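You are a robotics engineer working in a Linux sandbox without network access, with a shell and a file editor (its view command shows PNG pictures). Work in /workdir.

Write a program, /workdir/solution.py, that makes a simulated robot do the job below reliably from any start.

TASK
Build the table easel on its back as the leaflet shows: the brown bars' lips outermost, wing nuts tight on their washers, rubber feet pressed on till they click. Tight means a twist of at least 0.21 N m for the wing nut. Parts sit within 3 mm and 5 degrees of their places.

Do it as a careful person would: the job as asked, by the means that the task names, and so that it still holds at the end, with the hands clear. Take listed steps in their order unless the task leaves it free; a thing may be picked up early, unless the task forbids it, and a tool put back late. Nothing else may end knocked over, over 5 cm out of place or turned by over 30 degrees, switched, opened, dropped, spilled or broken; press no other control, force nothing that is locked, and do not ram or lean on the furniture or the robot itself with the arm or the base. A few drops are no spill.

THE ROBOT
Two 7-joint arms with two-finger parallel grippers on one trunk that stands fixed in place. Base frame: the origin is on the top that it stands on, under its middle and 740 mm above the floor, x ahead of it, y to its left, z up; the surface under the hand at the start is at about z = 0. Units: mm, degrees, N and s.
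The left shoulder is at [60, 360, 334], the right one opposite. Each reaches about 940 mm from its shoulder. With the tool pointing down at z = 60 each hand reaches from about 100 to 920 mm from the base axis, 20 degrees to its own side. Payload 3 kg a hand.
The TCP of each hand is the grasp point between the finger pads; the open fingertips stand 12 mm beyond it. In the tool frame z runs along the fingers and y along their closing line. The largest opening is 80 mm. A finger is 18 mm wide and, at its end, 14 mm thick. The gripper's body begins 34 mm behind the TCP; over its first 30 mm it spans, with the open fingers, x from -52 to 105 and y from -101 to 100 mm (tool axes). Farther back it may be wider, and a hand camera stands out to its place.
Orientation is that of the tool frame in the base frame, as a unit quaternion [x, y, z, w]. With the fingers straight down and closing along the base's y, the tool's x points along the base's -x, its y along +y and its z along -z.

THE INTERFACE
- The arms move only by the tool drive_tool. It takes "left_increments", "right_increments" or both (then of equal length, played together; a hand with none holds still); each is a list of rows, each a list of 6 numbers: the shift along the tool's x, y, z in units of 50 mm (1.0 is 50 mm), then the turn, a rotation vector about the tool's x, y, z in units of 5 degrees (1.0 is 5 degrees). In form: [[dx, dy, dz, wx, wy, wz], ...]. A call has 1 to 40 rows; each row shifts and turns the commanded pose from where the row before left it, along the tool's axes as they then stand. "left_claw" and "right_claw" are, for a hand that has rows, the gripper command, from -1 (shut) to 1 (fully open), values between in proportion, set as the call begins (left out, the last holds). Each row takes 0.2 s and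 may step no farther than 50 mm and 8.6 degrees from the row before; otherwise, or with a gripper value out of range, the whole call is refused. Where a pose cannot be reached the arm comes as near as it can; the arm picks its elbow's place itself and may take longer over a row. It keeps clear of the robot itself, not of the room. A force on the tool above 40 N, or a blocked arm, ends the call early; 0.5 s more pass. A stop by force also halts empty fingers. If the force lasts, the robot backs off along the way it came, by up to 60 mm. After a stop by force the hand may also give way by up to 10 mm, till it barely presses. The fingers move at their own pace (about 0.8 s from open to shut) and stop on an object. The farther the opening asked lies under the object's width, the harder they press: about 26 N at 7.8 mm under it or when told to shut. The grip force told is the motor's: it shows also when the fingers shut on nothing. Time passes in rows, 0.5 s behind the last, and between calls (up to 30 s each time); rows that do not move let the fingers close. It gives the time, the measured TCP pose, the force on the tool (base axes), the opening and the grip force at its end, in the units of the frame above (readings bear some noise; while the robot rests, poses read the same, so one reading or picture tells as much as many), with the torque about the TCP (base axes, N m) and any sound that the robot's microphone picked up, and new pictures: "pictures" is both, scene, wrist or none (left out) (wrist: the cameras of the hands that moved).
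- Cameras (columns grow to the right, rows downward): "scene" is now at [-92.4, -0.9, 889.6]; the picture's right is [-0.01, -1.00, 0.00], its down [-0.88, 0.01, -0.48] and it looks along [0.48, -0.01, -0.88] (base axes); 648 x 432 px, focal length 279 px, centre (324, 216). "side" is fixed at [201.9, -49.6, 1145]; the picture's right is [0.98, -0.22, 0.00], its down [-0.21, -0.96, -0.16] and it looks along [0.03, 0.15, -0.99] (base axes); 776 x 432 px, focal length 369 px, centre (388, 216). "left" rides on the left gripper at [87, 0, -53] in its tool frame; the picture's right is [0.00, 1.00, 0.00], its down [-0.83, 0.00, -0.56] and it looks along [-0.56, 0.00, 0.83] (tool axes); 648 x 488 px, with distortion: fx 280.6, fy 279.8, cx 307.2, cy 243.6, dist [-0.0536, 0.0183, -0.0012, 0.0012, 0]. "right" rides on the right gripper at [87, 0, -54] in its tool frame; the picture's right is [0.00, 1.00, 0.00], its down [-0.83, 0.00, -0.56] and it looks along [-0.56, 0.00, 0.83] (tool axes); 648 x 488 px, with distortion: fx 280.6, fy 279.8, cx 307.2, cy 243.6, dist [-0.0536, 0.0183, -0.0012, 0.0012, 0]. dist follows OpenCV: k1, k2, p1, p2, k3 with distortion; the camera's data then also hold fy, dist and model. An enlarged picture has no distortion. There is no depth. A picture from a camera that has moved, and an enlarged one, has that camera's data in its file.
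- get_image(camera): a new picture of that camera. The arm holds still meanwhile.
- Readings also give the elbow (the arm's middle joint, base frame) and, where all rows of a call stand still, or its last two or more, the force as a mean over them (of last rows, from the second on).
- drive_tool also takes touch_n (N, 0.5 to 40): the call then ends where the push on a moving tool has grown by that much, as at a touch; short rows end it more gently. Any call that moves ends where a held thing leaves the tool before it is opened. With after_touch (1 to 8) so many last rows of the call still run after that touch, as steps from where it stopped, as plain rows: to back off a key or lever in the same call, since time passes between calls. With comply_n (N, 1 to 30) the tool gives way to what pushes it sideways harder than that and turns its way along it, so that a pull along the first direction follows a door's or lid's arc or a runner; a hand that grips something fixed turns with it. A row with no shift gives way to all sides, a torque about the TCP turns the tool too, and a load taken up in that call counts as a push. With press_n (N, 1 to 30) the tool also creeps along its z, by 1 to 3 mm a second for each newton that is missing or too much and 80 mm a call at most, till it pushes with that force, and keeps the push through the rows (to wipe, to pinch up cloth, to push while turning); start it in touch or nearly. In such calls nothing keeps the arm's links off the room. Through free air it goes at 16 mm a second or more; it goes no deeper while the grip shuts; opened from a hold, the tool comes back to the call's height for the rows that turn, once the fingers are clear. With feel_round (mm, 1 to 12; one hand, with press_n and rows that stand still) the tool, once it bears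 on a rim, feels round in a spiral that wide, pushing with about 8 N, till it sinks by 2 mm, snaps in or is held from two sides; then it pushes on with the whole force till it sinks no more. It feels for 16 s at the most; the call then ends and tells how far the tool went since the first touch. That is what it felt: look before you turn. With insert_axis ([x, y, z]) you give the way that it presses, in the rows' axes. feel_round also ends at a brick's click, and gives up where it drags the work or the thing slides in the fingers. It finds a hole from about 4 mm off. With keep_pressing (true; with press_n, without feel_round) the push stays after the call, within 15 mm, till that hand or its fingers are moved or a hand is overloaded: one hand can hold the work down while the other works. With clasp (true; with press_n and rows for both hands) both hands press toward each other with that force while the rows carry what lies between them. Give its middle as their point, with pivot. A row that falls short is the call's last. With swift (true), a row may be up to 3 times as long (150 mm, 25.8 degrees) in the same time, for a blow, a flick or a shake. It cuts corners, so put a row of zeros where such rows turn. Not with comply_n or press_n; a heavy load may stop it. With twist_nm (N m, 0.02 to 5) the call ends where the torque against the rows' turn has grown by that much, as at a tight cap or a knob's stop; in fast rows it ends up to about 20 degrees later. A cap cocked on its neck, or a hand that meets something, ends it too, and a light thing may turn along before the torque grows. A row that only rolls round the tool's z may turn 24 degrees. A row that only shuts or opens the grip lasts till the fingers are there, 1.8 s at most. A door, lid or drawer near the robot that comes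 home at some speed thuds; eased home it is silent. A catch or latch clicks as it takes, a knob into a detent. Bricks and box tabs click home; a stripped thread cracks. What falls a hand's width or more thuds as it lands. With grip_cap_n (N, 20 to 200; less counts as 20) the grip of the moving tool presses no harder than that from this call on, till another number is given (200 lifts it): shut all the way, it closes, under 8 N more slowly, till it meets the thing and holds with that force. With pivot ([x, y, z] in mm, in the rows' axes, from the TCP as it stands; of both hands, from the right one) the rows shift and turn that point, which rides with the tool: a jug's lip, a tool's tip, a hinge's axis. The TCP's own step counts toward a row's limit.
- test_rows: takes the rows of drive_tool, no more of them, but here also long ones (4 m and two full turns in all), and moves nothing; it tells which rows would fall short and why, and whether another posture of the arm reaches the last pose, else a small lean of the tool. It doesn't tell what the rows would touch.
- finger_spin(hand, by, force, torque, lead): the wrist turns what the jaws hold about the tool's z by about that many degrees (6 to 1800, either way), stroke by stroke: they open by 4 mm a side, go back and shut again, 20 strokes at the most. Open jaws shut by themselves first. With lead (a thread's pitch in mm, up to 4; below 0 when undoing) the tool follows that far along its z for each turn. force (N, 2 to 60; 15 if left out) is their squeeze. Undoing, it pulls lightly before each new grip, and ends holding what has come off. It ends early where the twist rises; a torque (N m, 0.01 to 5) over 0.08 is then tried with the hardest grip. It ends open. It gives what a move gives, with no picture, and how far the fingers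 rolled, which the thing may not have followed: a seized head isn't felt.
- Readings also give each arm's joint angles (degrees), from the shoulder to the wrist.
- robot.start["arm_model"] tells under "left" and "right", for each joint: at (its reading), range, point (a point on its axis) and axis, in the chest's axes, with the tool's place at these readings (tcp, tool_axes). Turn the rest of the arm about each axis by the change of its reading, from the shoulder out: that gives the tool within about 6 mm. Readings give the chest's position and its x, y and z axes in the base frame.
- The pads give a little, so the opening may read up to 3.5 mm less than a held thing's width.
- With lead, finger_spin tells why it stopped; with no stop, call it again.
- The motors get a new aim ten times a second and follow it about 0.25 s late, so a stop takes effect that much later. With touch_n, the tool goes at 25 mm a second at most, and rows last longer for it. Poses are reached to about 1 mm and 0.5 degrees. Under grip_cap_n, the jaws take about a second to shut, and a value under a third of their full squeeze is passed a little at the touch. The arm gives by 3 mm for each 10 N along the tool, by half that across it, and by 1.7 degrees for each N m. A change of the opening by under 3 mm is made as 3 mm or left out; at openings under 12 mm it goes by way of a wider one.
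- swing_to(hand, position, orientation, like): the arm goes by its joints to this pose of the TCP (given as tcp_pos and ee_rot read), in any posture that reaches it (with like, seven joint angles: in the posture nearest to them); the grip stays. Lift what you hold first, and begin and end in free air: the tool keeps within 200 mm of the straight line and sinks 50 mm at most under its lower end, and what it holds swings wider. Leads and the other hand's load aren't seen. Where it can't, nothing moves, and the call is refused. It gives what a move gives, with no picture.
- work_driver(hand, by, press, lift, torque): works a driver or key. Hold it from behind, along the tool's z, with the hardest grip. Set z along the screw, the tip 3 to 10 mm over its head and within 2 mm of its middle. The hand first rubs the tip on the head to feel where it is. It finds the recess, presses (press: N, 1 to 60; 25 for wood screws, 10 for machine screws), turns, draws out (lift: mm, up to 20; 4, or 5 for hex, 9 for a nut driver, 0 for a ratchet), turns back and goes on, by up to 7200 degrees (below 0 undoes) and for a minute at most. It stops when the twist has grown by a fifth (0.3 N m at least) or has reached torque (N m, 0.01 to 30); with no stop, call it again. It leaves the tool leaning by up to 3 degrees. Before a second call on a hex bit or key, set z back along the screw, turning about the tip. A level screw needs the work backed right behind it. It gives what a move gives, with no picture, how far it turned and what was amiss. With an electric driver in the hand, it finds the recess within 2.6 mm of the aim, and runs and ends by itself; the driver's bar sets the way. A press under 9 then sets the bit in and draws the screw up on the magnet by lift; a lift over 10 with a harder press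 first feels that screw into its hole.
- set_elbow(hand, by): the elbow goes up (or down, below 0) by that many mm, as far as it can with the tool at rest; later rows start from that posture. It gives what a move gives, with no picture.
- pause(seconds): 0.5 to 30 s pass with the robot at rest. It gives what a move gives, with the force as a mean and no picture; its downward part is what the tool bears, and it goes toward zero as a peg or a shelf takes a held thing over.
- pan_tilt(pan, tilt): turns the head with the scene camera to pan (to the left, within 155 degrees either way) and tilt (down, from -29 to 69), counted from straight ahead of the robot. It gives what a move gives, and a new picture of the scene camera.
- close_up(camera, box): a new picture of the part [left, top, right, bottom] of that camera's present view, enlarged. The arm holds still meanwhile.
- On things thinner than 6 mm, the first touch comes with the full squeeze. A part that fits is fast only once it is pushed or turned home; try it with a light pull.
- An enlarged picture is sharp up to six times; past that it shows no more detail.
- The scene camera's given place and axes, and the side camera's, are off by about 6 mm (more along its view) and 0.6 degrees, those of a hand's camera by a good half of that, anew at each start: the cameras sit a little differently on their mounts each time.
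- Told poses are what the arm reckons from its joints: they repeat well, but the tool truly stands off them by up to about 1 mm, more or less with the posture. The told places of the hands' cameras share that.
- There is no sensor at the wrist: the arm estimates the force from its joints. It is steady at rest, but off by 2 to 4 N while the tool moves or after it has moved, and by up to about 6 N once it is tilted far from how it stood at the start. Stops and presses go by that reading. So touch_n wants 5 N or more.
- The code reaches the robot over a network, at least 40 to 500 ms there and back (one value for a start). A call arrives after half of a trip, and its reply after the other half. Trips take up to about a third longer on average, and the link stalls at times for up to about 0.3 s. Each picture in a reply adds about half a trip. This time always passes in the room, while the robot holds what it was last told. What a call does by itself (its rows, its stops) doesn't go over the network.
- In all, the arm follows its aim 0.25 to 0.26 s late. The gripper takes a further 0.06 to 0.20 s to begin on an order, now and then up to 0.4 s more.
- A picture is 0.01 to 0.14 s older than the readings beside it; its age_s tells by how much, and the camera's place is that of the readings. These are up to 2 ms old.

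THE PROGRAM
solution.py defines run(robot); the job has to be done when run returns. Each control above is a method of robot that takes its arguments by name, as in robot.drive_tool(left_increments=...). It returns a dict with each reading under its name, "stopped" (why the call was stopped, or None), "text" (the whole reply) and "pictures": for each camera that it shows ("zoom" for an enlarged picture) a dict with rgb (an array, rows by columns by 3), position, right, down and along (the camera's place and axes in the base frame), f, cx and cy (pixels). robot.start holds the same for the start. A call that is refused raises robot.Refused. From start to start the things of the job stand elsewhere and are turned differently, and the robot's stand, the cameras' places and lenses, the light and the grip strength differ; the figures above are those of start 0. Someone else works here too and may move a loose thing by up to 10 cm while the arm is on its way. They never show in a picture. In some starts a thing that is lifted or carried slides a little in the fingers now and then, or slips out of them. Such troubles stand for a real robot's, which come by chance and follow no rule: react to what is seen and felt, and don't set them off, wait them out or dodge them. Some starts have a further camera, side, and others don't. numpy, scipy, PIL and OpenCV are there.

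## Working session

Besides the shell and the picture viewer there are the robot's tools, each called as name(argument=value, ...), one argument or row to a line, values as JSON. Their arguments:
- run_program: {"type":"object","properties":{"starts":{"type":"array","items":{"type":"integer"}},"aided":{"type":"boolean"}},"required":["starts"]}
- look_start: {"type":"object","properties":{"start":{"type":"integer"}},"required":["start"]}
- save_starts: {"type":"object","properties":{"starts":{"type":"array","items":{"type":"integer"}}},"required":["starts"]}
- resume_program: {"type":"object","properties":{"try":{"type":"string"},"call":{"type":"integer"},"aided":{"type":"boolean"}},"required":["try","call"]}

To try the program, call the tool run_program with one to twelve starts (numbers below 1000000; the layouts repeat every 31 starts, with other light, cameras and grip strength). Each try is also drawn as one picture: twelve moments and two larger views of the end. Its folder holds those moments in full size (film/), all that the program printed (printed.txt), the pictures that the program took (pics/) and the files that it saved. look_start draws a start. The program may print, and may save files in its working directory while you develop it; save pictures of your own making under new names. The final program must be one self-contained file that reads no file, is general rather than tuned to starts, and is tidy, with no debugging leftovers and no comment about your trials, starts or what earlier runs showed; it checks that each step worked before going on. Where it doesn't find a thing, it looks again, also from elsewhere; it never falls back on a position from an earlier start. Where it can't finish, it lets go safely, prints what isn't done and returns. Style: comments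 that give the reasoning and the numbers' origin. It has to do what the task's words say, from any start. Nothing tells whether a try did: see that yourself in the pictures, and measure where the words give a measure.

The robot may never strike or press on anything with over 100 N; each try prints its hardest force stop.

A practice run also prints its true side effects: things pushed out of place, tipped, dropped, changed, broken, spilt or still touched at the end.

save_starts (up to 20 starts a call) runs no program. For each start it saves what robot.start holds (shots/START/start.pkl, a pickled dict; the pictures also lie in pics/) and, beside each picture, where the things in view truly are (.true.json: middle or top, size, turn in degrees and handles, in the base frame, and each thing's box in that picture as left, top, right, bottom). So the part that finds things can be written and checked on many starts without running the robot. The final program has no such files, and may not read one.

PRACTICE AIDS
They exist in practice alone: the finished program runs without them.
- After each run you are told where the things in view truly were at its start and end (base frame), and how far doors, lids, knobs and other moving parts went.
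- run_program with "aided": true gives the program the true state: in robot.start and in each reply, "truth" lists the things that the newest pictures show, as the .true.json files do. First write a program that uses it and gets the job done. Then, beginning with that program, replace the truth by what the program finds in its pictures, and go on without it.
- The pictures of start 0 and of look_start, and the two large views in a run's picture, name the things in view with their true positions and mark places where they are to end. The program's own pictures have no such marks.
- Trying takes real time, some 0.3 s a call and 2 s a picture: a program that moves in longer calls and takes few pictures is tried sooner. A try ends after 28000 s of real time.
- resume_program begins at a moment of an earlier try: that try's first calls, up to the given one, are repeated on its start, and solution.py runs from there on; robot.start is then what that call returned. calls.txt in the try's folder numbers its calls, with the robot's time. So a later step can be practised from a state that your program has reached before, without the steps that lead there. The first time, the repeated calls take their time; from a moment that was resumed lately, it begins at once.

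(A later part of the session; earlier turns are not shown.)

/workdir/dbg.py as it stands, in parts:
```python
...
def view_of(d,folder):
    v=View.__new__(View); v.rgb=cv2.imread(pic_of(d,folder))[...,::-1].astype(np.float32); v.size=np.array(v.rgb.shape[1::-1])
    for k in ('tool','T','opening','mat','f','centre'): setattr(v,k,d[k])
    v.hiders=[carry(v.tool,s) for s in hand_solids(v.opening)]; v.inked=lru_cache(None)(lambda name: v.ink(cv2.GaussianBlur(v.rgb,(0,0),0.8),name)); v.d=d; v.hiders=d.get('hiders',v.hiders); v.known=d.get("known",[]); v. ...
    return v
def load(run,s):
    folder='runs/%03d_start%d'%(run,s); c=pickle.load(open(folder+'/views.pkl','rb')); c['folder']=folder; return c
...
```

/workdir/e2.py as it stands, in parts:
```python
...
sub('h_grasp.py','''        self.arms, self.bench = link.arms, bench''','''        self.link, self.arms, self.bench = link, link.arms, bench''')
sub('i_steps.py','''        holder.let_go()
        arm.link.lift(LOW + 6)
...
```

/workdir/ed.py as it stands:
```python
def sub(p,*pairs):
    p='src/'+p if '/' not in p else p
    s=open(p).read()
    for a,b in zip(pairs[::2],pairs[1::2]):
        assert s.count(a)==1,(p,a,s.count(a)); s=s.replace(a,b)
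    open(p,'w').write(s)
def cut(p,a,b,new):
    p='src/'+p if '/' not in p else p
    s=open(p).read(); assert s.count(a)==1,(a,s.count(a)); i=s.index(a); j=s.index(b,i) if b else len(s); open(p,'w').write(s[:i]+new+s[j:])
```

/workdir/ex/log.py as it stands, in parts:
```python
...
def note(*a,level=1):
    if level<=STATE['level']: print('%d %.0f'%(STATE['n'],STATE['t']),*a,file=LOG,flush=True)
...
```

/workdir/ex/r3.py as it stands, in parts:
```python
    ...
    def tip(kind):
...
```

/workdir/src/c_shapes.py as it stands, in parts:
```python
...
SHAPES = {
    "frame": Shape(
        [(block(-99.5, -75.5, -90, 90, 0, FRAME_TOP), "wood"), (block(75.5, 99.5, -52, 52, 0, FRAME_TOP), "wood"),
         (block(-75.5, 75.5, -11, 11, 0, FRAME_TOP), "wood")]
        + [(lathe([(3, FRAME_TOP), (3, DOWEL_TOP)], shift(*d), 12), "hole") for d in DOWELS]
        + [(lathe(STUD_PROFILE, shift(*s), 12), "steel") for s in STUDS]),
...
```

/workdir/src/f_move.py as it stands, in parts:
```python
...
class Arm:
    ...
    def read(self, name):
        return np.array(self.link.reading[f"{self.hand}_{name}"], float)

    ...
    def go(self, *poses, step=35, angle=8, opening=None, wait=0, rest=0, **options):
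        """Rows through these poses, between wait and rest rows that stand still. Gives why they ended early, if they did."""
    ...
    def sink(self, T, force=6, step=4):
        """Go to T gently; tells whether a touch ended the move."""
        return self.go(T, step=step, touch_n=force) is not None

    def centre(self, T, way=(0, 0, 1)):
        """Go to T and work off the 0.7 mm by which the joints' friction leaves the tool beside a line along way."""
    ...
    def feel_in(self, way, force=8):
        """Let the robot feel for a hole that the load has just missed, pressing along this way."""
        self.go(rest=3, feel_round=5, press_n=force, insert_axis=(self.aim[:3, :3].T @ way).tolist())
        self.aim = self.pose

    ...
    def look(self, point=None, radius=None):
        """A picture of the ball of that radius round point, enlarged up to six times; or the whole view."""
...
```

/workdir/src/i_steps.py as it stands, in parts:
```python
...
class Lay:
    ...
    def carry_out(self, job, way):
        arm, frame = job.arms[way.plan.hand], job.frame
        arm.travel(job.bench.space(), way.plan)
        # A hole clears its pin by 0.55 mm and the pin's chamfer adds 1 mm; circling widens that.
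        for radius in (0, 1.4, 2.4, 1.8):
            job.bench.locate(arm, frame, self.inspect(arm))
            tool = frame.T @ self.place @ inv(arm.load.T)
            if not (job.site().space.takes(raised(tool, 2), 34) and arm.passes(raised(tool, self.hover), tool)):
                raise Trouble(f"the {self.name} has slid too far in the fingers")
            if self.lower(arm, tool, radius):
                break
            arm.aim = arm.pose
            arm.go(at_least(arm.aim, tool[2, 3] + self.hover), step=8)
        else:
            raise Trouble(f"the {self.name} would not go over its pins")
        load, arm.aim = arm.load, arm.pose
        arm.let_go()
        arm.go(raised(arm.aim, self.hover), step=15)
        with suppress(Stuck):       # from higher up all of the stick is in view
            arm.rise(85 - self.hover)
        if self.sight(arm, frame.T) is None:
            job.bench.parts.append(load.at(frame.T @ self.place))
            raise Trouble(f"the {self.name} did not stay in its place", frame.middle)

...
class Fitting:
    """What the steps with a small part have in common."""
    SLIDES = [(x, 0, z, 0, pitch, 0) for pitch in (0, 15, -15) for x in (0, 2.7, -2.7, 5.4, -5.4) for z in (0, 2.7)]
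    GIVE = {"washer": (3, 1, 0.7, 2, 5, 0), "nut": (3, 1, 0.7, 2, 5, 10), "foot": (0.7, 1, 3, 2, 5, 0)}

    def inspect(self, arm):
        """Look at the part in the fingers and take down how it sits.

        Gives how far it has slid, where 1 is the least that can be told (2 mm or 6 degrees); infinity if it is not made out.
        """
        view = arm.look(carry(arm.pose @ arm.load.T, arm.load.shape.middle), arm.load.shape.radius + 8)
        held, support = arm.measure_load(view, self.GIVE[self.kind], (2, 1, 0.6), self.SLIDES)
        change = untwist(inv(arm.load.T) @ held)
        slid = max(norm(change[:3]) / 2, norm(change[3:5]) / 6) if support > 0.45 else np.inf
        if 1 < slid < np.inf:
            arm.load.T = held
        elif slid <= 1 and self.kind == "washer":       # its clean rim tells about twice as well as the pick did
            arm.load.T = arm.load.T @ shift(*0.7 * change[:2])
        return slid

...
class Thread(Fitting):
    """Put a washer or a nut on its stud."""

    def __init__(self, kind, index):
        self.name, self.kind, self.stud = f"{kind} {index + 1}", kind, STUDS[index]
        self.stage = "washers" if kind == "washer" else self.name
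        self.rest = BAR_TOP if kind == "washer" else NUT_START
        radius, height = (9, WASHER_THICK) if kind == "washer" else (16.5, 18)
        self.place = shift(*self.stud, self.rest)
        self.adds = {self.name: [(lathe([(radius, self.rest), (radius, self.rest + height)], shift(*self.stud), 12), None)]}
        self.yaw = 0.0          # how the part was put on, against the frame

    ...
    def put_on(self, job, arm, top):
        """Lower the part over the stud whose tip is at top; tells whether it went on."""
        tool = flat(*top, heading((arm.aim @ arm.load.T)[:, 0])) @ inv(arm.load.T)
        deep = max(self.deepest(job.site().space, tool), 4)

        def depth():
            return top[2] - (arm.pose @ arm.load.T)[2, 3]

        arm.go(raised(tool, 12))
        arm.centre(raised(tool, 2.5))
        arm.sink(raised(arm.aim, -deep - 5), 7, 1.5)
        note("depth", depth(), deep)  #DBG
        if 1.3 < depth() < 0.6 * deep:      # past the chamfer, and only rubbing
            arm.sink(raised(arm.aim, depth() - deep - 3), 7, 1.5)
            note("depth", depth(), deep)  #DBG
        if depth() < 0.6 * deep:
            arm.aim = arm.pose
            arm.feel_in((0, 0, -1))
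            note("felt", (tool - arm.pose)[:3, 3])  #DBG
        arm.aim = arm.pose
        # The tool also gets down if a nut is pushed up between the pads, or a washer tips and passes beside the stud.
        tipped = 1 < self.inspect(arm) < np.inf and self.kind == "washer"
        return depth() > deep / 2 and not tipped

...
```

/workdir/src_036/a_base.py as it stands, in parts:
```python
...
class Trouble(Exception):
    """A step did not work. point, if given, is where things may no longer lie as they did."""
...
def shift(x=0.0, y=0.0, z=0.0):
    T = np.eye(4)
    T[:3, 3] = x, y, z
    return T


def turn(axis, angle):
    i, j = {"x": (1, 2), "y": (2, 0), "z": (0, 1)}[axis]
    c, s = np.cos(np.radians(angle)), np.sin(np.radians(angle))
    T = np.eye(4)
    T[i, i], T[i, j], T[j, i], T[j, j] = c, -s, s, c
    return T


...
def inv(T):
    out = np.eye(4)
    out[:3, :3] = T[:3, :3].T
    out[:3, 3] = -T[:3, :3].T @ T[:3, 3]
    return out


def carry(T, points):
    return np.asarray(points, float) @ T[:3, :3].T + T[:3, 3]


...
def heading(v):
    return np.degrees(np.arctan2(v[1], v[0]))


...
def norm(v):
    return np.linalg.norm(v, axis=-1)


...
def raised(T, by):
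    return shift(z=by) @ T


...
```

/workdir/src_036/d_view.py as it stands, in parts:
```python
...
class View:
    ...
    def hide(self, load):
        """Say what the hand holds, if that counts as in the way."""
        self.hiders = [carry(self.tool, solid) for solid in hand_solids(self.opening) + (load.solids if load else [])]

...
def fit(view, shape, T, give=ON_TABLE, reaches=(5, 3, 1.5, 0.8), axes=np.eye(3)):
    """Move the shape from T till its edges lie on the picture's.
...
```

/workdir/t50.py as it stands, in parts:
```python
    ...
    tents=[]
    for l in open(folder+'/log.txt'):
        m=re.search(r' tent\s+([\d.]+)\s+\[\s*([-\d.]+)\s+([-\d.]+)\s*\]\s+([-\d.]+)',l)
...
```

```bash
cd /workdir && python build.py && cat > t52.py <<'EOF'
from dbg import *
import re
for f in sorted(glob.glob('runs/03[4-6]_*')):
    run,s=int(f[5:8]),int(f.split('start')[1]); c=load(run,s); L=open(f+'/log.txt').read().splitlines()
    for d in c['views']:
        if d['name']=='in hand' and d['kind'] in('nut','washer'):
            i=next(i for i,l in enumerate(L) if l.startswith('%d '%d['n']) and 'in hand' in l)
            if any(k in L[i-1] for k in('depth','felt')): continue
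            dep=next((x for x in L[i+1:i+7] if 'depth' in x or 'TROUBLE' in x),'')
            ch=(inv(d['tool'])@d['T1']-inv(d['tool'])@d['T0'])[:3,3]
            miss='depth' in dep and float(dep.split()[3])<1.3
            if norm(ch)>1.2 or miss:
                v=view_of(d,c['folder']); out=[]
                for give in ((3,1,3,2,5,10*(d['kind']=='nut')),):
                    v.hide(None); T,sc=fit(v,SHAPES[d['kind']],d['T1'],np.array(give,float),(2,1,.6),d['T1'][:3,:3]); out.append(((inv(d['tool'])@T-inv(d['tool'])@d['T0'])[:3,3].round(1).tolist(),round(sc,2)))
                print(f[5:],d['n'],d['kind'],'tilt %3.0f'%np.degrees(np.arcsin(d['tool'][2,0])),ch.round(1).tolist(),'%.2f'%d['score'],out,'MISS' if miss else '',re.sub(r'(\.\d)\d+',r'\1',' '.join(dep.split()[2:]))[:22])
EOF
OMP_NUM_THREADS=1 python t52.py; grep -n "^def fit" -A62 src/d_view.py
```

```text
034_start187 248 washer tilt  12 [-5.6, -0.1, 1.7] 0.98 [([-5.9, -0.1, 2.0], 0.97)]  depth 2.7 9.7
034_start187 719 nut tilt  20 [0.1, -0.0, 0.1] 0.31 [([0.3, -0.3, 0.2], 0.28)] MISS depth -0.4 4.3
034_start191 373 washer tilt   0 [-0.0, -0.1, 2.8] 0.91 [([0.4, -0.1, 2.5], 0.89)]  depth 3.5 12.0
034_start191 682 nut tilt -36 [-7.1, -0.1, 2.4] 0.64 [([-7.3, -0.1, 2.5], 0.64)]  depth 3.8 4.3
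034_start196 356 washer tilt   0 [-1.2, 0.0, -0.1] 0.97 [([-1.1, 0.0, -0.2], 0.97)] MISS depth 0.4 8.2
034_start196 652 nut tilt  -0 [-0.1, 0.0, -0.2] 0.70 [([0.2, 0.0, -0.4], 0.7)] MISS depth 0.2 4.3
034_start201 590 nut tilt -36 [-0.4, 0.1, -0.0] 0.89 [([-0.4, 0.0, -0.1], 0.84)] MISS depth 0.8 4.3
034_start205 380 washer tilt  12 [-1.4, 0.1, -0.4] 0.87 [([-1.2, 0.1, -0.6], 0.87)] MISS depth -0.0 6.3
034_start211 602 nut tilt -36 [1.0, -0.2, 0.2] 0.74 [([0.4, -0.2, 1.0], 0.8)] MISS depth -1.2 4.3
034_start214 344 washer tilt  12 [-1.3, 0.0, -0.4] 0.90 [([-1.1, 0.0, -0.5], 0.91)] MISS depth 0.2 7.4
034_start214 588 nut tilt   0 [0.2, 0.2, -0.1] 0.82 [([0.6, 0.2, -0.5], 0.76)] MISS depth -8.7 4.3
034_start214 720 nut tilt  -0 [-0.6, -0.1, -0.3] 0.75 [([-0.1, -0.1, -0.7], 0.73)] MISS depth -1.7 4.3
034_start214 803 nut tilt   0 [-0.8, -0.0, -0.3] 0.77 [([-0.4, -0.0, -0.6], 0.79)] MISS depth -6.7 4.3
034_start214 905 nut tilt   0 [-0.4, -0.0, -0.2] 0.80 [([0.3, -0.0, -0.6], 0.77)] MISS depth -5.8 4.3
034_start214 1004 nut tilt   0 [-0.2, -0.1, -0.2] 0.72 [([0.7, -0.1, -0.9], 0.7)] MISS depth -5.7 4.3
035_start218 396 washer tilt -24 [0.2, 0.1, -0.1] 0.76 [([0.3, 0.1, -0.1], 0.77)] MISS depth 0.7 7.3
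035_start218 463 washer tilt  -0 [-0.2, 0.1, 0.0] 0.96 [([-0.3, 0.1, 0.1], 0.96)] MISS depth 0.7 7.5
035_start221 541 nut tilt  -0 [1.4, 0.1, 0.2] 0.65 [([1.5, -0.0, 0.2], 0.69)]  depth 2.7 4.3
035_start225 332 washer tilt -12 [-0.3, 0.1, -0.0] 0.81 [([-0.1, 0.1, -0.2], 0.81)] MISS depth 0.9 6.6
035_start227 366 washer tilt -12 [-1.2, 0.1, 0.0] 0.82 [([-1.0, 0.1, -0.1], 0.83)] MISS depth 1.0 6.6
035_start227 787 nut tilt   0 [-0.0, -0.4, -0.1] 0.71 [([0.4, -0.3, -0.6], 0.67)] MISS depth 0.7 4.3
035_start231 644 nut tilt -10 [-7.8, -0.0, 1.0] 0.83 [([-7.3, 0.0, 1.8], 0.53)]  TROUBLE the nut 3 has 
035_start236 393 washer tilt  12 [1.9, 0.1, 0.5] 0.86 [([2.2, 0.0, 0.2], 0.86)]  depth 7.1 6.2
035_start240 335 washer tilt  -0 [-0.1, 0.0, -0.1] 0.98 [([0.3, 0.0, -0.3], 0.98)] MISS depth 1.1 8.2
035_start240 549 nut tilt -20 [1.0, 0.1, -0.4] 0.68 [([1.3, 0.0, -0.6], 0.7)] MISS depth 0.7 4.3
035_start242 410 washer tilt  12 [-2.8, 0.0, -0.1] 0.93 [([-2.2, 0.0, -0.5], 0.92)]  depth 8.3 7.5
035_start242 437 washer tilt -12 [1.4, 0.1, -0.2] 0.80 [([1.7, 0.1, -0.4], 0.8)] MISS depth 0.3 6.8
035_start242 472 washer tilt  -0 [1.3, 0.0, 0.1] 0.92 [([1.5, 0.0, -0.1], 0.92)]  depth 12.2 11.0
035_start245 335 washer tilt  -0 [-1.0, 0.5, -0.1] 0.71 [([-1.0, 0.5, -0.0], 0.65)] MISS depth -1.6 8.0
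035_start245 361 washer tilt  12 [-6.3, 0.0, 2.4] 0.81 [([-5.8, 0.1, 1.9], 0.81)]  TROUBLE the washer 3 h
035_start245 420 washer tilt -24 [-0.6, 0.1, 0.1] 0.69 [([-0.5, 0.1, 0.0], 0.69)] MISS depth 0.8 5.5
036_start253 319 washer tilt  -0 [0.3, 0.1, 0.0] 0.94 [([0.5, 0.1, -0.1], 0.94)] MISS depth 1.0 7.4
036_start264 496 washer tilt -24 [-1.1, 0.0, 0.1] 0.75 [([-1.0, 0.0, 0.1], 0.75)] MISS depth 1.1 7.2
036_start265 903 nut tilt -20 [2.9, 0.1, -0.4] 0.66 [([1.8, -0.1, 0.7], 0.75)] MISS depth -1.2 4.3
036_start265 1508 nut tilt -27 [-0.0, -0.1, -0.1] 0.51 [([0.1, -0.1, -0.2], 0.48)] MISS depth 0.0 4.3
036_start267 350 washer tilt  12 [-2.7, -0.0, -0.1] 0.84 [([-2.3, 0.0, -0.3], 0.84)]  depth 7.5 6.9
036_start267 400 nut tilt  -0 [0.0, 0.0, -0.2] 0.67 [([0.3, 0.0, -0.6], 0.67)] MISS depth 0.8 4.3
036_start269 418 washer tilt  -0 [-0.7, -0.0, -0.1] 0.93 [([-0.5, -0.0, -0.2], 0.92)] MISS depth 0.8 8.3
036_start270 311 washer tilt -12 [1.3, 0.1, -0.1] 0.95 [([1.4, 0.1, -0.2], 0.95)]  depth 7.4 6.6
036_start270 348 washer tilt   0 [3.7, 0.1, 0.1] 0.87 [([3.4, 0.1, 0.4], 0.87)] MISS depth -1.2 7.1
036_start275 315 washer tilt  -0 [-0.2, 0.1, -0.0] 0.91 [([0.1, 0.1, -0.2], 0.9)] MISS depth 0.5 6.8
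036_start275 341 washer tilt -12 [2.2, 0.0, -0.2] 0.73 [([2.2, 0.0, -0.2], 0.73)] MISS depth 0.9 7.6
036_start275 370 washer tilt -12 [1.1, 0.1, -0.1] 0.82 [([1.3, 0.1, -0.3], 0.82)] MISS depth 0.5 6.7
036_start275 527 nut tilt  -0 [0.5, 0.0, 0.0] 0.65 [([0.7, 0.0, 0.3], 0.64)] MISS depth -2.5 4.3
036_start275 544 nut tilt   0 [-2.1, 0.0, 0.0] 0.76 [([-1.9, -0.0, 0.3], 0.44)]  TROUBLE the left arm f
036_start275 856 nut tilt   0 [1.3, 0.0, 0.1] 0.69 [([1.2, -0.0, 0.2], 0.68)]  depth 3.0 4.3
036_start278 291 washer tilt   0 [-0.9, 0.0, -0.1] 0.96 [([-0.6, 0.0, -0.4], 0.97)] MISS depth 0.8 8.2
036_start278 344 washer tilt -12 [-1.4, 0.0, 0.1] 0.89 [([-1.3, 0.1, -0.0], 0.89)]  depth 7.4 6.8
182:def fit(view, shape, T, give=ON_TABLE, reaches=(5, 3, 1.5, 0.8), axes=np.eye(3)):
183-    """Move the shape from T till its edges lie on the picture's.
184-
185-    give: how far it may be off along and about the axes (mm, degrees; 0 holds it).
186-    Gives the pose, and the share of its visible edges that were found in place.
187-    """
188-    start, change = T, np.zeros(6)
189-    pivot = shift(*T[:3, 3])
190-    pivot[:3, :3] = axes
191-
192-    def moved(v):
193-        return pivot @ twist(v) @ inv(pivot) @ start
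194-
195-    for reach in reaches:
196-        seen, found, normal, scale, weight = find_edges(view, shape, T, reach)
197-        if len(seen) < 8:
198-            return T, 0.0
199-
200-        def miss(v):
201-            return ((view.project(carry(moved(v), shape.point[seen])) - found) * normal).sum(1) * scale
202-
203-        error = miss(change)
204-        slope = np.stack([(miss(change + 0.01 * unit) - error) / 0.01 * size if size else 0 * error
205-                          for unit, size in zip(np.eye(6), give)], 1)
206-        now = np.divide(change, give, out=np.zeros(6), where=np.array(give) > 0)
207-        step = np.zeros(6)
208-        for width in (1.0, 0.6, 0.4, 0.4):
209-            # Neighbouring edge points err alike, so each counts as uncertain by 0.4 mm.
210-            trust = weight / (1 + ((error + slope @ step) / np.maximum(width * reach / 2, scale / 2)) ** 2) ** 2 / 0.4 ** 2
211-            step = -np.linalg.solve((slope.T * trust) @ slope + np.eye(6), (slope.T * trust) @ error + now)
212-        change = change + step * give
213-        T = moved(change)
214-    in_place = ramp(weight, 0, 0.6) * (abs(error + slope @ step) < np.maximum(0.6, 1.1 * scale))
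215-    # A stick's long sides fit wherever it is along its length, so its ends and holes have to fit as well.
216-    across = shape.slender & (abs(shape.along[seen, 0]) < 0.75)
217-    return T, float(min(in_place.mean(), in_place[across].mean() + 0.15 if across.sum() > 5 else 1))
218-
219-
220-# Straight edges of the pad at +y that its camera sees, as (one end, other end, way out of the pad), with
221-# y counted from the gripping face: two borders with the finger's white shell, and the pad's two ends.
222-PAD_EDGES = np.array([[(8.6, 9.65, 9), (9, 9.5, -4), (0, 1, 0)], [(7, 8.1, -5.7), (-7, 8.1, -5.7), (0, 1, 0)],
223-                      [(7.9, 2, 10.67), (7.9, 6.5, 10.67), (0, 0, 1)], [(-8.8, 2, -5.17), (-8.8, 6, -5.25), (0, 0, -1)]])
224-
225-
226-def seat_camera(views):
227-    """How a hand's camera truly sits, from pictures of its own pads; and the share of their edges found."""
228-    def edges(view):
229-        lines = PAD_EDGES + np.outer((1, 1, 0), (0, view.opening / 2, 0))
230-        a, b, out = np.concatenate([lines, lines * (1, -1, 1)]).repeat(8, 0).transpose(1, 0, 2)
231-        points = a + (b - a) * np.resize(np.linspace(0, 1, 8), len(a))[:, None]
232-        return [carry(inv(MOUNT), p) for p in (points, points + 0.01 * (b - a), points + out)]
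233-
234-    def pixels(view, points):
235-        return points[..., :2] / points[..., 2:] * view.f + view.centre
236-
237-    # First the shift that has dark within the edges and light beyond them.
238-    ticks = np.arange(-9, 9.1, 0.75)
239-    trials = np.array(list(itertools.product(ticks, ticks, 2 * ticks)))
240-    points, _, out = (p[::2] - trials[:, None] for p in edges(views[0]))
241-    light = np.log(views[0].rgb.sum(-1) + 30)
242-    step = sample(light, pixels(views[0], out)) - sample(light, pixels(views[0], 2 * points - out))
243-    change = np.r_[trials[np.minimum(step, 0.6).mean(1).argmax()], 0, 0, 0]
244-    for reach in (2, 1.2, 0.8):
```

```bash
cd /workdir && python - <<'EOF'
import glob,re
for f in sorted(glob.glob('/workdir/runs/03[3-6]_*/log.txt')):
    L=open(f).read().splitlines()
    for i,l in enumerate(L):
        if 'in hand nut' in l and any(k in L[i-1] for k in('depth','felt')):
            sc=float(l.split()[-1]); nxt=next((x for x in L[i+1:i+9] if 'TROUBLE' in x or 'STEP' in x or 'depth' in x),'')
            if 'felt' in L[i-1] or sc<0.55 or 'STEP' not in nxt:
                g=lambda x: re.sub(r'(\.\d)\d*',r'\1',re.sub(r'\s+',' ',' '.join(x.split()[2:])))
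                print(f[14:26],l.split()[0],g(L[i-2])[:16] if 'felt' in L[i-1] else '',g(L[i-1]),'|',g(l)[11:],'|',g(nxt)[:40])
EOF
./sp 036 275 520 556 200 | grep -v "pause\|close_up\|test_rows"
```

```text
034_start191 737 depth 1.5 4.3 felt [ 5.7 0.7 -2.5 ] |  [ 0.1 0.2 0. -0.5 0.1 -1.8] 0.4 | depth -3.8 4.3
034_start191 749 depth -3.8 4.3 felt [-4.5 -1.9 -0.7 ] |  [-2.8 0.0 -2.4 0.2 17.4 2.3] 0.6 | depth 0.6 4.3
034_start214 604 depth -8.7 4.3 felt [-2.4 -4.0 -8.5 ] |  [-0.8 -0.0 0.2 -0.1 2.5 -0.3] 0.7 | depth -2.7 4.3
034_start214 620 depth -2.7 4.3 felt [ 5.2 -2.2 -2.6 ] |  [-0.4 0.0 0.0 -0.0 -0.1 1.9] 0.3 | depth -2.7 4.3
034_start214 636 depth -2.7 4.3 felt [ 5.5 -2.1 -2.5 ] |  [-1.1 0.1 0.1 -0.1 -0.0 2.0] 0.3 | depth -2.7 4.3
034_start214 736 depth -1.7 4.3 felt [ 4.8 -0.0 0.3 ] |  [ 0.9 0.1 -0.0 0.0 0.2 1.7] 0.2 | depth 1.1 4.3
034_start214 819 depth -6.7 4.3 felt [ 4.5 -2.2 -6.1 ] |  [ 0.7 -0.0 0.0 0.0 -0.4 -2.9] 0.4 | depth -7.1 4.3
034_start214 835 depth -7.1 4.3 felt [ 6.0 -1.0 -6. ] |  [ 0.9 -0.1 0.0 0.3 -0.3 -2.5] 0.3 | depth -6.5 4.3
034_start214 851 depth -6.5 4.3 felt [ 5.0 -2.4 -6.1 ] |  [ 1.2 -0.1 0.1 0.1 -0.8 -2.9] 0.4 | depth -6.8 4.3
034_start214 920 depth -5.8 4.3 felt [ 4.6 -1.4 -4.9 ] |  [ -0.1 -0.1 -2.6 0.1 -12.2 -0.2] 0.4 | depth -6.1 4.3
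034_start214 938 depth -6.1 4.3 felt [ 4.1 -1.3 -5.8] |  [-0.0 -0.1 -0.0 0.0 2.7 -1.0] 0.5 | depth -6.2 4.3
034_start214 954 depth -6.2 4.3 felt [-3.0 -3.8 -5.9] |  [ 0.1 -0.0 -0.0 -0. 1.8 -1.2] 0.5 | depth -6.0 4.3
034_start214 1020 depth -5.7 4.3 felt [ 4.3 -1.9 -4.8 ] |  [ 0.5 -0.1 -0.0 0.1 -1.0 -5.2] 0.3 | depth -8.0 4.3
034_start214 1036 depth -8.0 4.3 felt [ 5.1 -4.2 -7.8 ] |  [ 0.2 -0.4 -0.0 0.1 -0.2 -4.1 ] 0.2 | depth -8.0 4.3
034_start214 1052 depth -8.0 4.3 felt [ 5.0 -1.8 -7.5 ] |  [-0.7 -0.7 0.0 0.3 0.4 -2.3] 0.3 | depth -7.6 4.3
035_start221 447 depth 1.6 4.3 felt [ 3.5 -4.6 2.9] |  [ 0.6 1.0 0.2 -0.0 19.5 4.9] 0.6 | STEP tightening nut 1
035_start227 795 depth 0.7 4.3 felt [2.9 3.0 2.5 ] |  [ 1.6 0. -0.3 0.0 -0.1 0.2] 0.7 | STEP tightening nut 4
035_start231 639  depth 2.6 4.3 |  [-4.8 -0.0 0.7 -0.1 9.6 -0.3] 0.7 | TROUBLE the nut 3 has slid too far in th
035_start240 557 depth 0.7 4.3 felt [-2.2 0.1 4.7 ] |  [-1.3 0.0 -0.2 -0. -0.5 -0.9] 0.6 | STEP tightening nut 2
036_start265 912 depth -1.2 4.3 felt [-0.4 -4.8 3.9] |  [-0.5 0.1 -0.0 -0.1 -0.0 0.0] 0.3 | TROUBLE the nut 3 is not on its stud
036_start265 1515 depth 0.0 4.3 felt [ 3.6 -6.8 10.9] |  [ -0.5 -0.5 -0.0 0.4 -0.1 -12.5] 0.3 | TROUBLE the nut 4 is not on its stud
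036_start267 408 depth 0.8 4.3 felt [ 2.1 -5.1 4.5 ] |  [-0.1 -0.0 0. 0.2 2.4 -0.5] 0.6 | STEP tightening nut 1
036_start267 825 depth 2.0 4.3 felt [-1.9 -5.4 1.9 ] |  [ 0.2 0.0 -2.8 -0.2 -0.7 -0.3] 0.7 | STEP tightening nut 4
036_start275 522 depth -0.5 4.3 felt [-2.9 -4.3 -2.5 ] |  [ 0.3 -0.0 -0.0 0.0 0.3 -0.1] 0.6 | depth -2.5 4.3
036_start275 535 depth -2.5 4.3 felt [ 4.3 -2.6 -2.4 ] |  [-0.0 -0.0 -0. -0.0 -0.0 -0.1 ] 0.5 | TROUBLE the left arm fell short or met s
520 714.9 {touch_n: 7,left: 4x} | l p[388.6,235.7,64] F[-2.9,0.3,12.2] M[-0.35,0.1,-0.21] o10.7 q[22,7,-1,164,1,9,-70]  / stopped in row 4 (left hand): the force on the tool changed by as much as was 
521 731.7 {feel_round: 5,press_n: 8,insert_axis: [-0,-0,1],left: 3x} | l p[391.7,240.5,66] F[-2,2,9.7] M[-0.13,-0.1,-0.02] o2.2 q[21,7,-1,164,0,9,-71]  / the left tool went since the first touch: [3,4
523 734.2 {left: 6x} | l p[391.7,240.5,108] F[0.6,1.7,-0.8] M[-0.35,-0.07,-0.12] o2.2 q[20,-3,-1,165,0,18,-70] 
525 735.2 {left: 2x} | l p[388.3,235.6,105] F[1.5,1.6,0.1] M[-0.39,0.04,-0.05] o2.2 q[21,-2,0,165,0,17,-69] 
531 738.3 {left: 1x} | l p[393.7,242.1,75.4] F[0.8,0.5,1.1] M[-0.24,-0.01,-0.07] o2.2 q[20,5,-1,164,0,12,-70] 
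532 739.5 {left: 3x} | l p[393.5,241.8,66] F[0.4,1.8,2.4] M[-0.32,0.03,-0.02] o2.2 q[20,7,0,163,0,10,-71] 
533 740.7 {touch_n: 7,left: 7x} | l p[393.5,241.8,66] F[0.8,1.4,2.5] M[-0.35,0.01,-0.01] o2.2 q[20,7,0,163,0,10,-71]  / stopped in row 3 (left hand): the force on the tool changed by as much as was as
534 757.9 {feel_round: 5,press_n: 8,insert_axis: [-0,0,1],left: 3x} | l p[389.2,244.6,65.9] F[-2.4,-4.1,10.7] M[-0.31,-0.03,-0.01] o2.2 q[19,6,0,164,0,10,-70]  / the left tool went since the first tou
536 760.1 {left: 6x} | l p[388.2,246,106.4] F[0.5,-0.3,0.5] M[-0.1,-0.09,-0.06] o2.2 q[19,-3,0,165,0,18,-70] 
538 762.0 swing_to {hand: left,position: [389.18,245.35,106.39],orientation: [0.46,0.89,0,-0],like: [19.75,-3.1,-0.59,165.22,-0.3,18.2,-34.85]} | l p[389,245.8,106] F[0.1,0.4,2.4] M[-0.19,-0.14,-0.12]
539 763.8 swing_to {hand: left,position: [390.24,244.31,106.68],orientation: [0.16,0.99,0,-0],like: [20.8,-3,-1.57,165.03,-0.39,18.2,0.7]} | l p[389.7,244.5,106.5] F[-0.3,0.7,0.6] M[-0.25,-0.19,-0.03]
540 765.4 swing_to {hand: left,position: [391.31,243.28,106.95],orientation: [-0.14,0.99,0,-0],like: [21.85,-2.89,-2.56,164.85,-0.49,18.2,36.25]} | l p[391.6,243.7,107.1] F[0.4,0.5,2.2] M[-0.1,0.17,0.
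541 767.0 swing_to {hand: left,position: [392.37,242.26,107.23],orientation: [-0.44,0.9,0,-0],like: [22.9,-2.79,-3.55,164.66,-0.58,18.2,71.8]} | l p[392.8,242.3,107] F[0.8,1,1.1] M[-0.32,-0.15,0.02] o
542 768.6 swing_to {hand: left,position: [393.44,241.26,107.5],orientation: [-0.69,0.72,0,0],like: [23.96,-2.69,-4.53,164.48,-0.68,18.2,107.35]} | l p[393.1,241.3,107.8] F[0.2,1.6,1.9] M[-0.28,-0.03,-
546 771.4 {left: 2x} | l p[393.3,239.6,107.5] F[0.3,0.8,2.4] M[-0.19,-0.02,-0.02] o2.2 q[21,-3,-1,164,2,18,106] 
551 773.7 {left: 1x} | l p[390.2,245.9,75.3] F[1.2,0.6,2.8] M[-0.17,0.08,0.04] o2.2 q[20,4,-1,164,3,11,104] 
552 774.7 {left: 3x} | l p[390.7,245.8,70.3] F[0.9,0.7,2.9] M[-0.2,0.03,-0.08] o2.2 q[20,6,-1,164,3,10,104]  / stops so far: 1,the hardest at 40 N / stopped in row 3 (left hand): the force on the tool
553 775.7 {left: 2x} | l p[390.4,245.8,89.7] F[0.6,0.4,1.4] M[-0.13,0.08,-0.13] o2.2 q[20,1,-1,165,2,14,105]  / stops so far: 1,the hardest at 40 N
555 783.3 {left: 34x} | l p[420,339.2,76.6] F[1.4,0.7,0.3] M[-0.36,0.03,-0.22] o2.2 q[-10,5,12,163,-6,11,-172]  / stops so far: 1,the hardest at 40 N
556 784.1 {left: 1x} | l p[419.5,339.7,49.6] F[0.5,0.2,2.4] M[-0.23,-0.04,-0.06] o2.2 q[-8,12,7,162,-13,7,-167]  / stops so far: 1,the hardest at 40 N
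```

```bash
cd /workdir && cat > e6.py <<'EOF'
from ed import *
sub('i_steps.py','''"nut": (3, 1, 0.7, 2, 5, 10)''','''"nut": (3, 1, 2, 2, 5, 10)''')
sub('i_steps.py','''        view = arm.look(carry(arm.pose @ arm.load.T, arm.load.shape.middle), arm.load.shape.radius + 8)
''','''        if self.kind == "nut" and arm.opening < 8:      # its boss has slipped out, and it hangs by a wing
            arm.load.T = shift(z=8) @ arm.load.T
            raise Trouble(f"the {self.name} has slid too far in the fingers")
        view = arm.look(carry(arm.pose @ arm.load.T, arm.load.shape.middle), arm.load.shape.radius + 8)
''')
cut('i_steps.py','''        arm.go(raised(tool, 12))
        arm.centre(raised(tool, 2.5))''','''        arm.aim = arm.pose
        # The tool also gets down''','''        def tap(ahead, aside, hover):
            arm.centre(shift(*carry(turn("z", heading(tool[:, 1])), (aside, ahead, hover))) @ tool)
            arm.sink(raised(arm.aim, -deep - 2.5 - hover), 7, 1.5)
            note("depth", depth(), deep, ahead, aside)  #DBG
            if 1.3 < depth() < 0.6 * deep:      # past the chamfer, and only rubbing
                arm.sink(raised(arm.aim, depth() - deep - 3), 7, 1.5)
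                note("depth", depth(), deep)  #DBG
            return depth() > 0.6 * deep

        arm.go(raised(tool, 12))
        if tap(0, 0, 2.5):
            pass
        elif self.kind == "washer":
            arm.aim = arm.pose
            arm.feel_in((0, 0, -1))
            note("felt", (tool - arm.pose)[:3, 3])  #DBG
        else:
            # Feeling round would wrench a nut out of the pads, so it taps at spots as far apart as its hole catches the
            # stud's tip. They lie mostly ahead and behind, where the camera tells worst how the nut sits.
            hover = 2.5 - min(depth(), 0)
            any(tap(*spot, hover) for spot in self.TAPS if hover < 7)
''')
sub('i_steps.py','''    """Put a washer or a nut on its stud."""
''','''    """Put a washer or a nut on its stud."""
    TAPS = [(1.3, 0), (-1.3, 0), (0, 1.2), (0, -1.2), (2.6, 0), (-2.6, 0)]
''')
EOF
python e6.py; ./lg 036 264 850 1000 | grep -v "seen\|locate\|grip" | head -40; echo; ./lg 036 269 815 830 | head; ./lg 036 269 975 1060 | grep -v "seen\|locate\|grip"| head -20; echo;  ./lg 036 266 650 675 | head -20; echo; ./lg 036 270 825 846;echo; ./lg 036 270 535 558
```

```text
858 1528 TROUBLE a part slipped out of the fingers
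868 1542 STEP nut 4
868 1542 move nut right [413.76 -120.96 0] 45.0 
884 1576 set down nut [0.08 -0.78 -1.14]
888 1581 fetch nut 4 right [407.5 -116.05 8.85] costs 0.0 0.1 0.2
900 1600 TROUBLE a part slipped out of the fingers
907 1609 STEP nut 4
907 1609 move nut right [433.93 -65.59 0] 45.0 makeshift 30/-20 slack 0
922 1642 set down nut [0.47 0 1.18]
926 1647 move nut right [388.95 9.46 8.57] 29.84 makeshift 32/0 slack 0
938 1668 TROUBLE a part slipped out of the fingers
947 1676 STEP nut 4
947 1676 move frame right [300 80 0] -90.00 
958 1698 in hand frame [0.3 -0.54 -0.07 -0.36 0.67 0.57] 0.71
964 1707 set down frame [-0.11 -0.2 -0.71]
968 1712 fetch nut 4 left [420.82 -81.68 8.85] costs 3.6 0.4 0.3
988 1746 in hand nut [0.24 -0.13 0.07 -0.23 -0.99 -0.12] 0.84
989 1746 stud [0.9 -0.23] 0.90
992 1752 depth 4.40 4.39
994 1753 in hand nut [0.43 0.04 0.09 -0.21 -0.25 0.22] 0.89
998 1758 on stud nut 4 [0.33 -0.14 0.24 0 0 0.02] 0.91
998 1758 STEP tightening nut 4

826 1342 TROUBLE the fingers came down on a nut's wing
830 1348 STEP tightening nut 4
979 1573 in hand foot [0.05 0.03 1.01 -0.03 0.7 -0] 1.00
989 1584 TROUBLE the left arm found no way
995 1599 set down foot [0.32 0.37 -0.4]
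999 1603 STEP foot 2
999 1603 move frame left [250 0 0] 180.0 
1012 1628 in hand frame [0.98 0.28 0.52 -0.26 -2.32 0.07] 0.38
1012 1628 TROUBLE the frame does not sit in the fingers as it should
1023 1647 STEP foot 2
1023 1647 fetch foot 2 right [404.91 186.84 10] costs 1.4 0.6 3.0
1037 1670 in hand foot [0.07 -0.01 0.79 -0 1.03 -0] 1.00
1047 1683 TROUBLE the left arm found no way
1053 1700 set down foot [-0.8 -0.31 0]
1057 1705 STEP foot 2
1057 1705 move frame right [250 0 0] 180.0 

661 918 locate frame 0.62 [-0.94 -0.16 0]
664 922 grip 19.4 15 22 [0.16 0.3 0.2]
669 933 on stud nut 1 None 0.58
670 933 locate frame 0.85 [0.18 0.35 0]
671 933 on stud nut 1 None 0.58
672 933 stud [-0.16 -0.04] 0.82
672 933 TROUBLE the nut 1 is off its stud

827 1326 seen ['nut'] [205 193 9] 15 nut 0.71 0 [204.72 192.5 -0] 0
827 1326 STEP tightening nut 4
834 1343 locate frame 0.59 [-3.42 -1.07 0]
837 1347 grip 17.3 15 22 [0.53 0.86 0.85]
842 1356 on stud nut 4 None 0.58
843 1356 locate frame 0.75 [3.16 1.24 0]
844 1356 on stud nut 4 None 0.58
845 1356 stud [-0.92 -0.61] 0.83
845 1356 TROUBLE the nut 4 is off its stud

538 796 stroke 0 103 STOP opening 11.4 torque 0.03 z 53.9
539 798 stroke 103 122 STOP opening 11.2 torque -0.04 z 54.7
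540 800 stroke 122 138 STOP opening 10.8 torque -0.12 z 55.7
543 803 on stud nut 1 [-0.24 -1.3 0.17 0 0 19.13] 0.82
545 806 STEP nut 2
545 806 fetch nut 2 right [136.31 -518.39 8.85] costs 5.4 0.2 1.0
552 823 seen ['nut'] [136 -518 9] 15 nut 0.68 0 [135.99 -518.66 -0] 0
557 830 grip 1.8 8.5 15.5 [1.07 -0.94 0.37]
557 830 TROUBLE the fingers did not close on the part as they should
```

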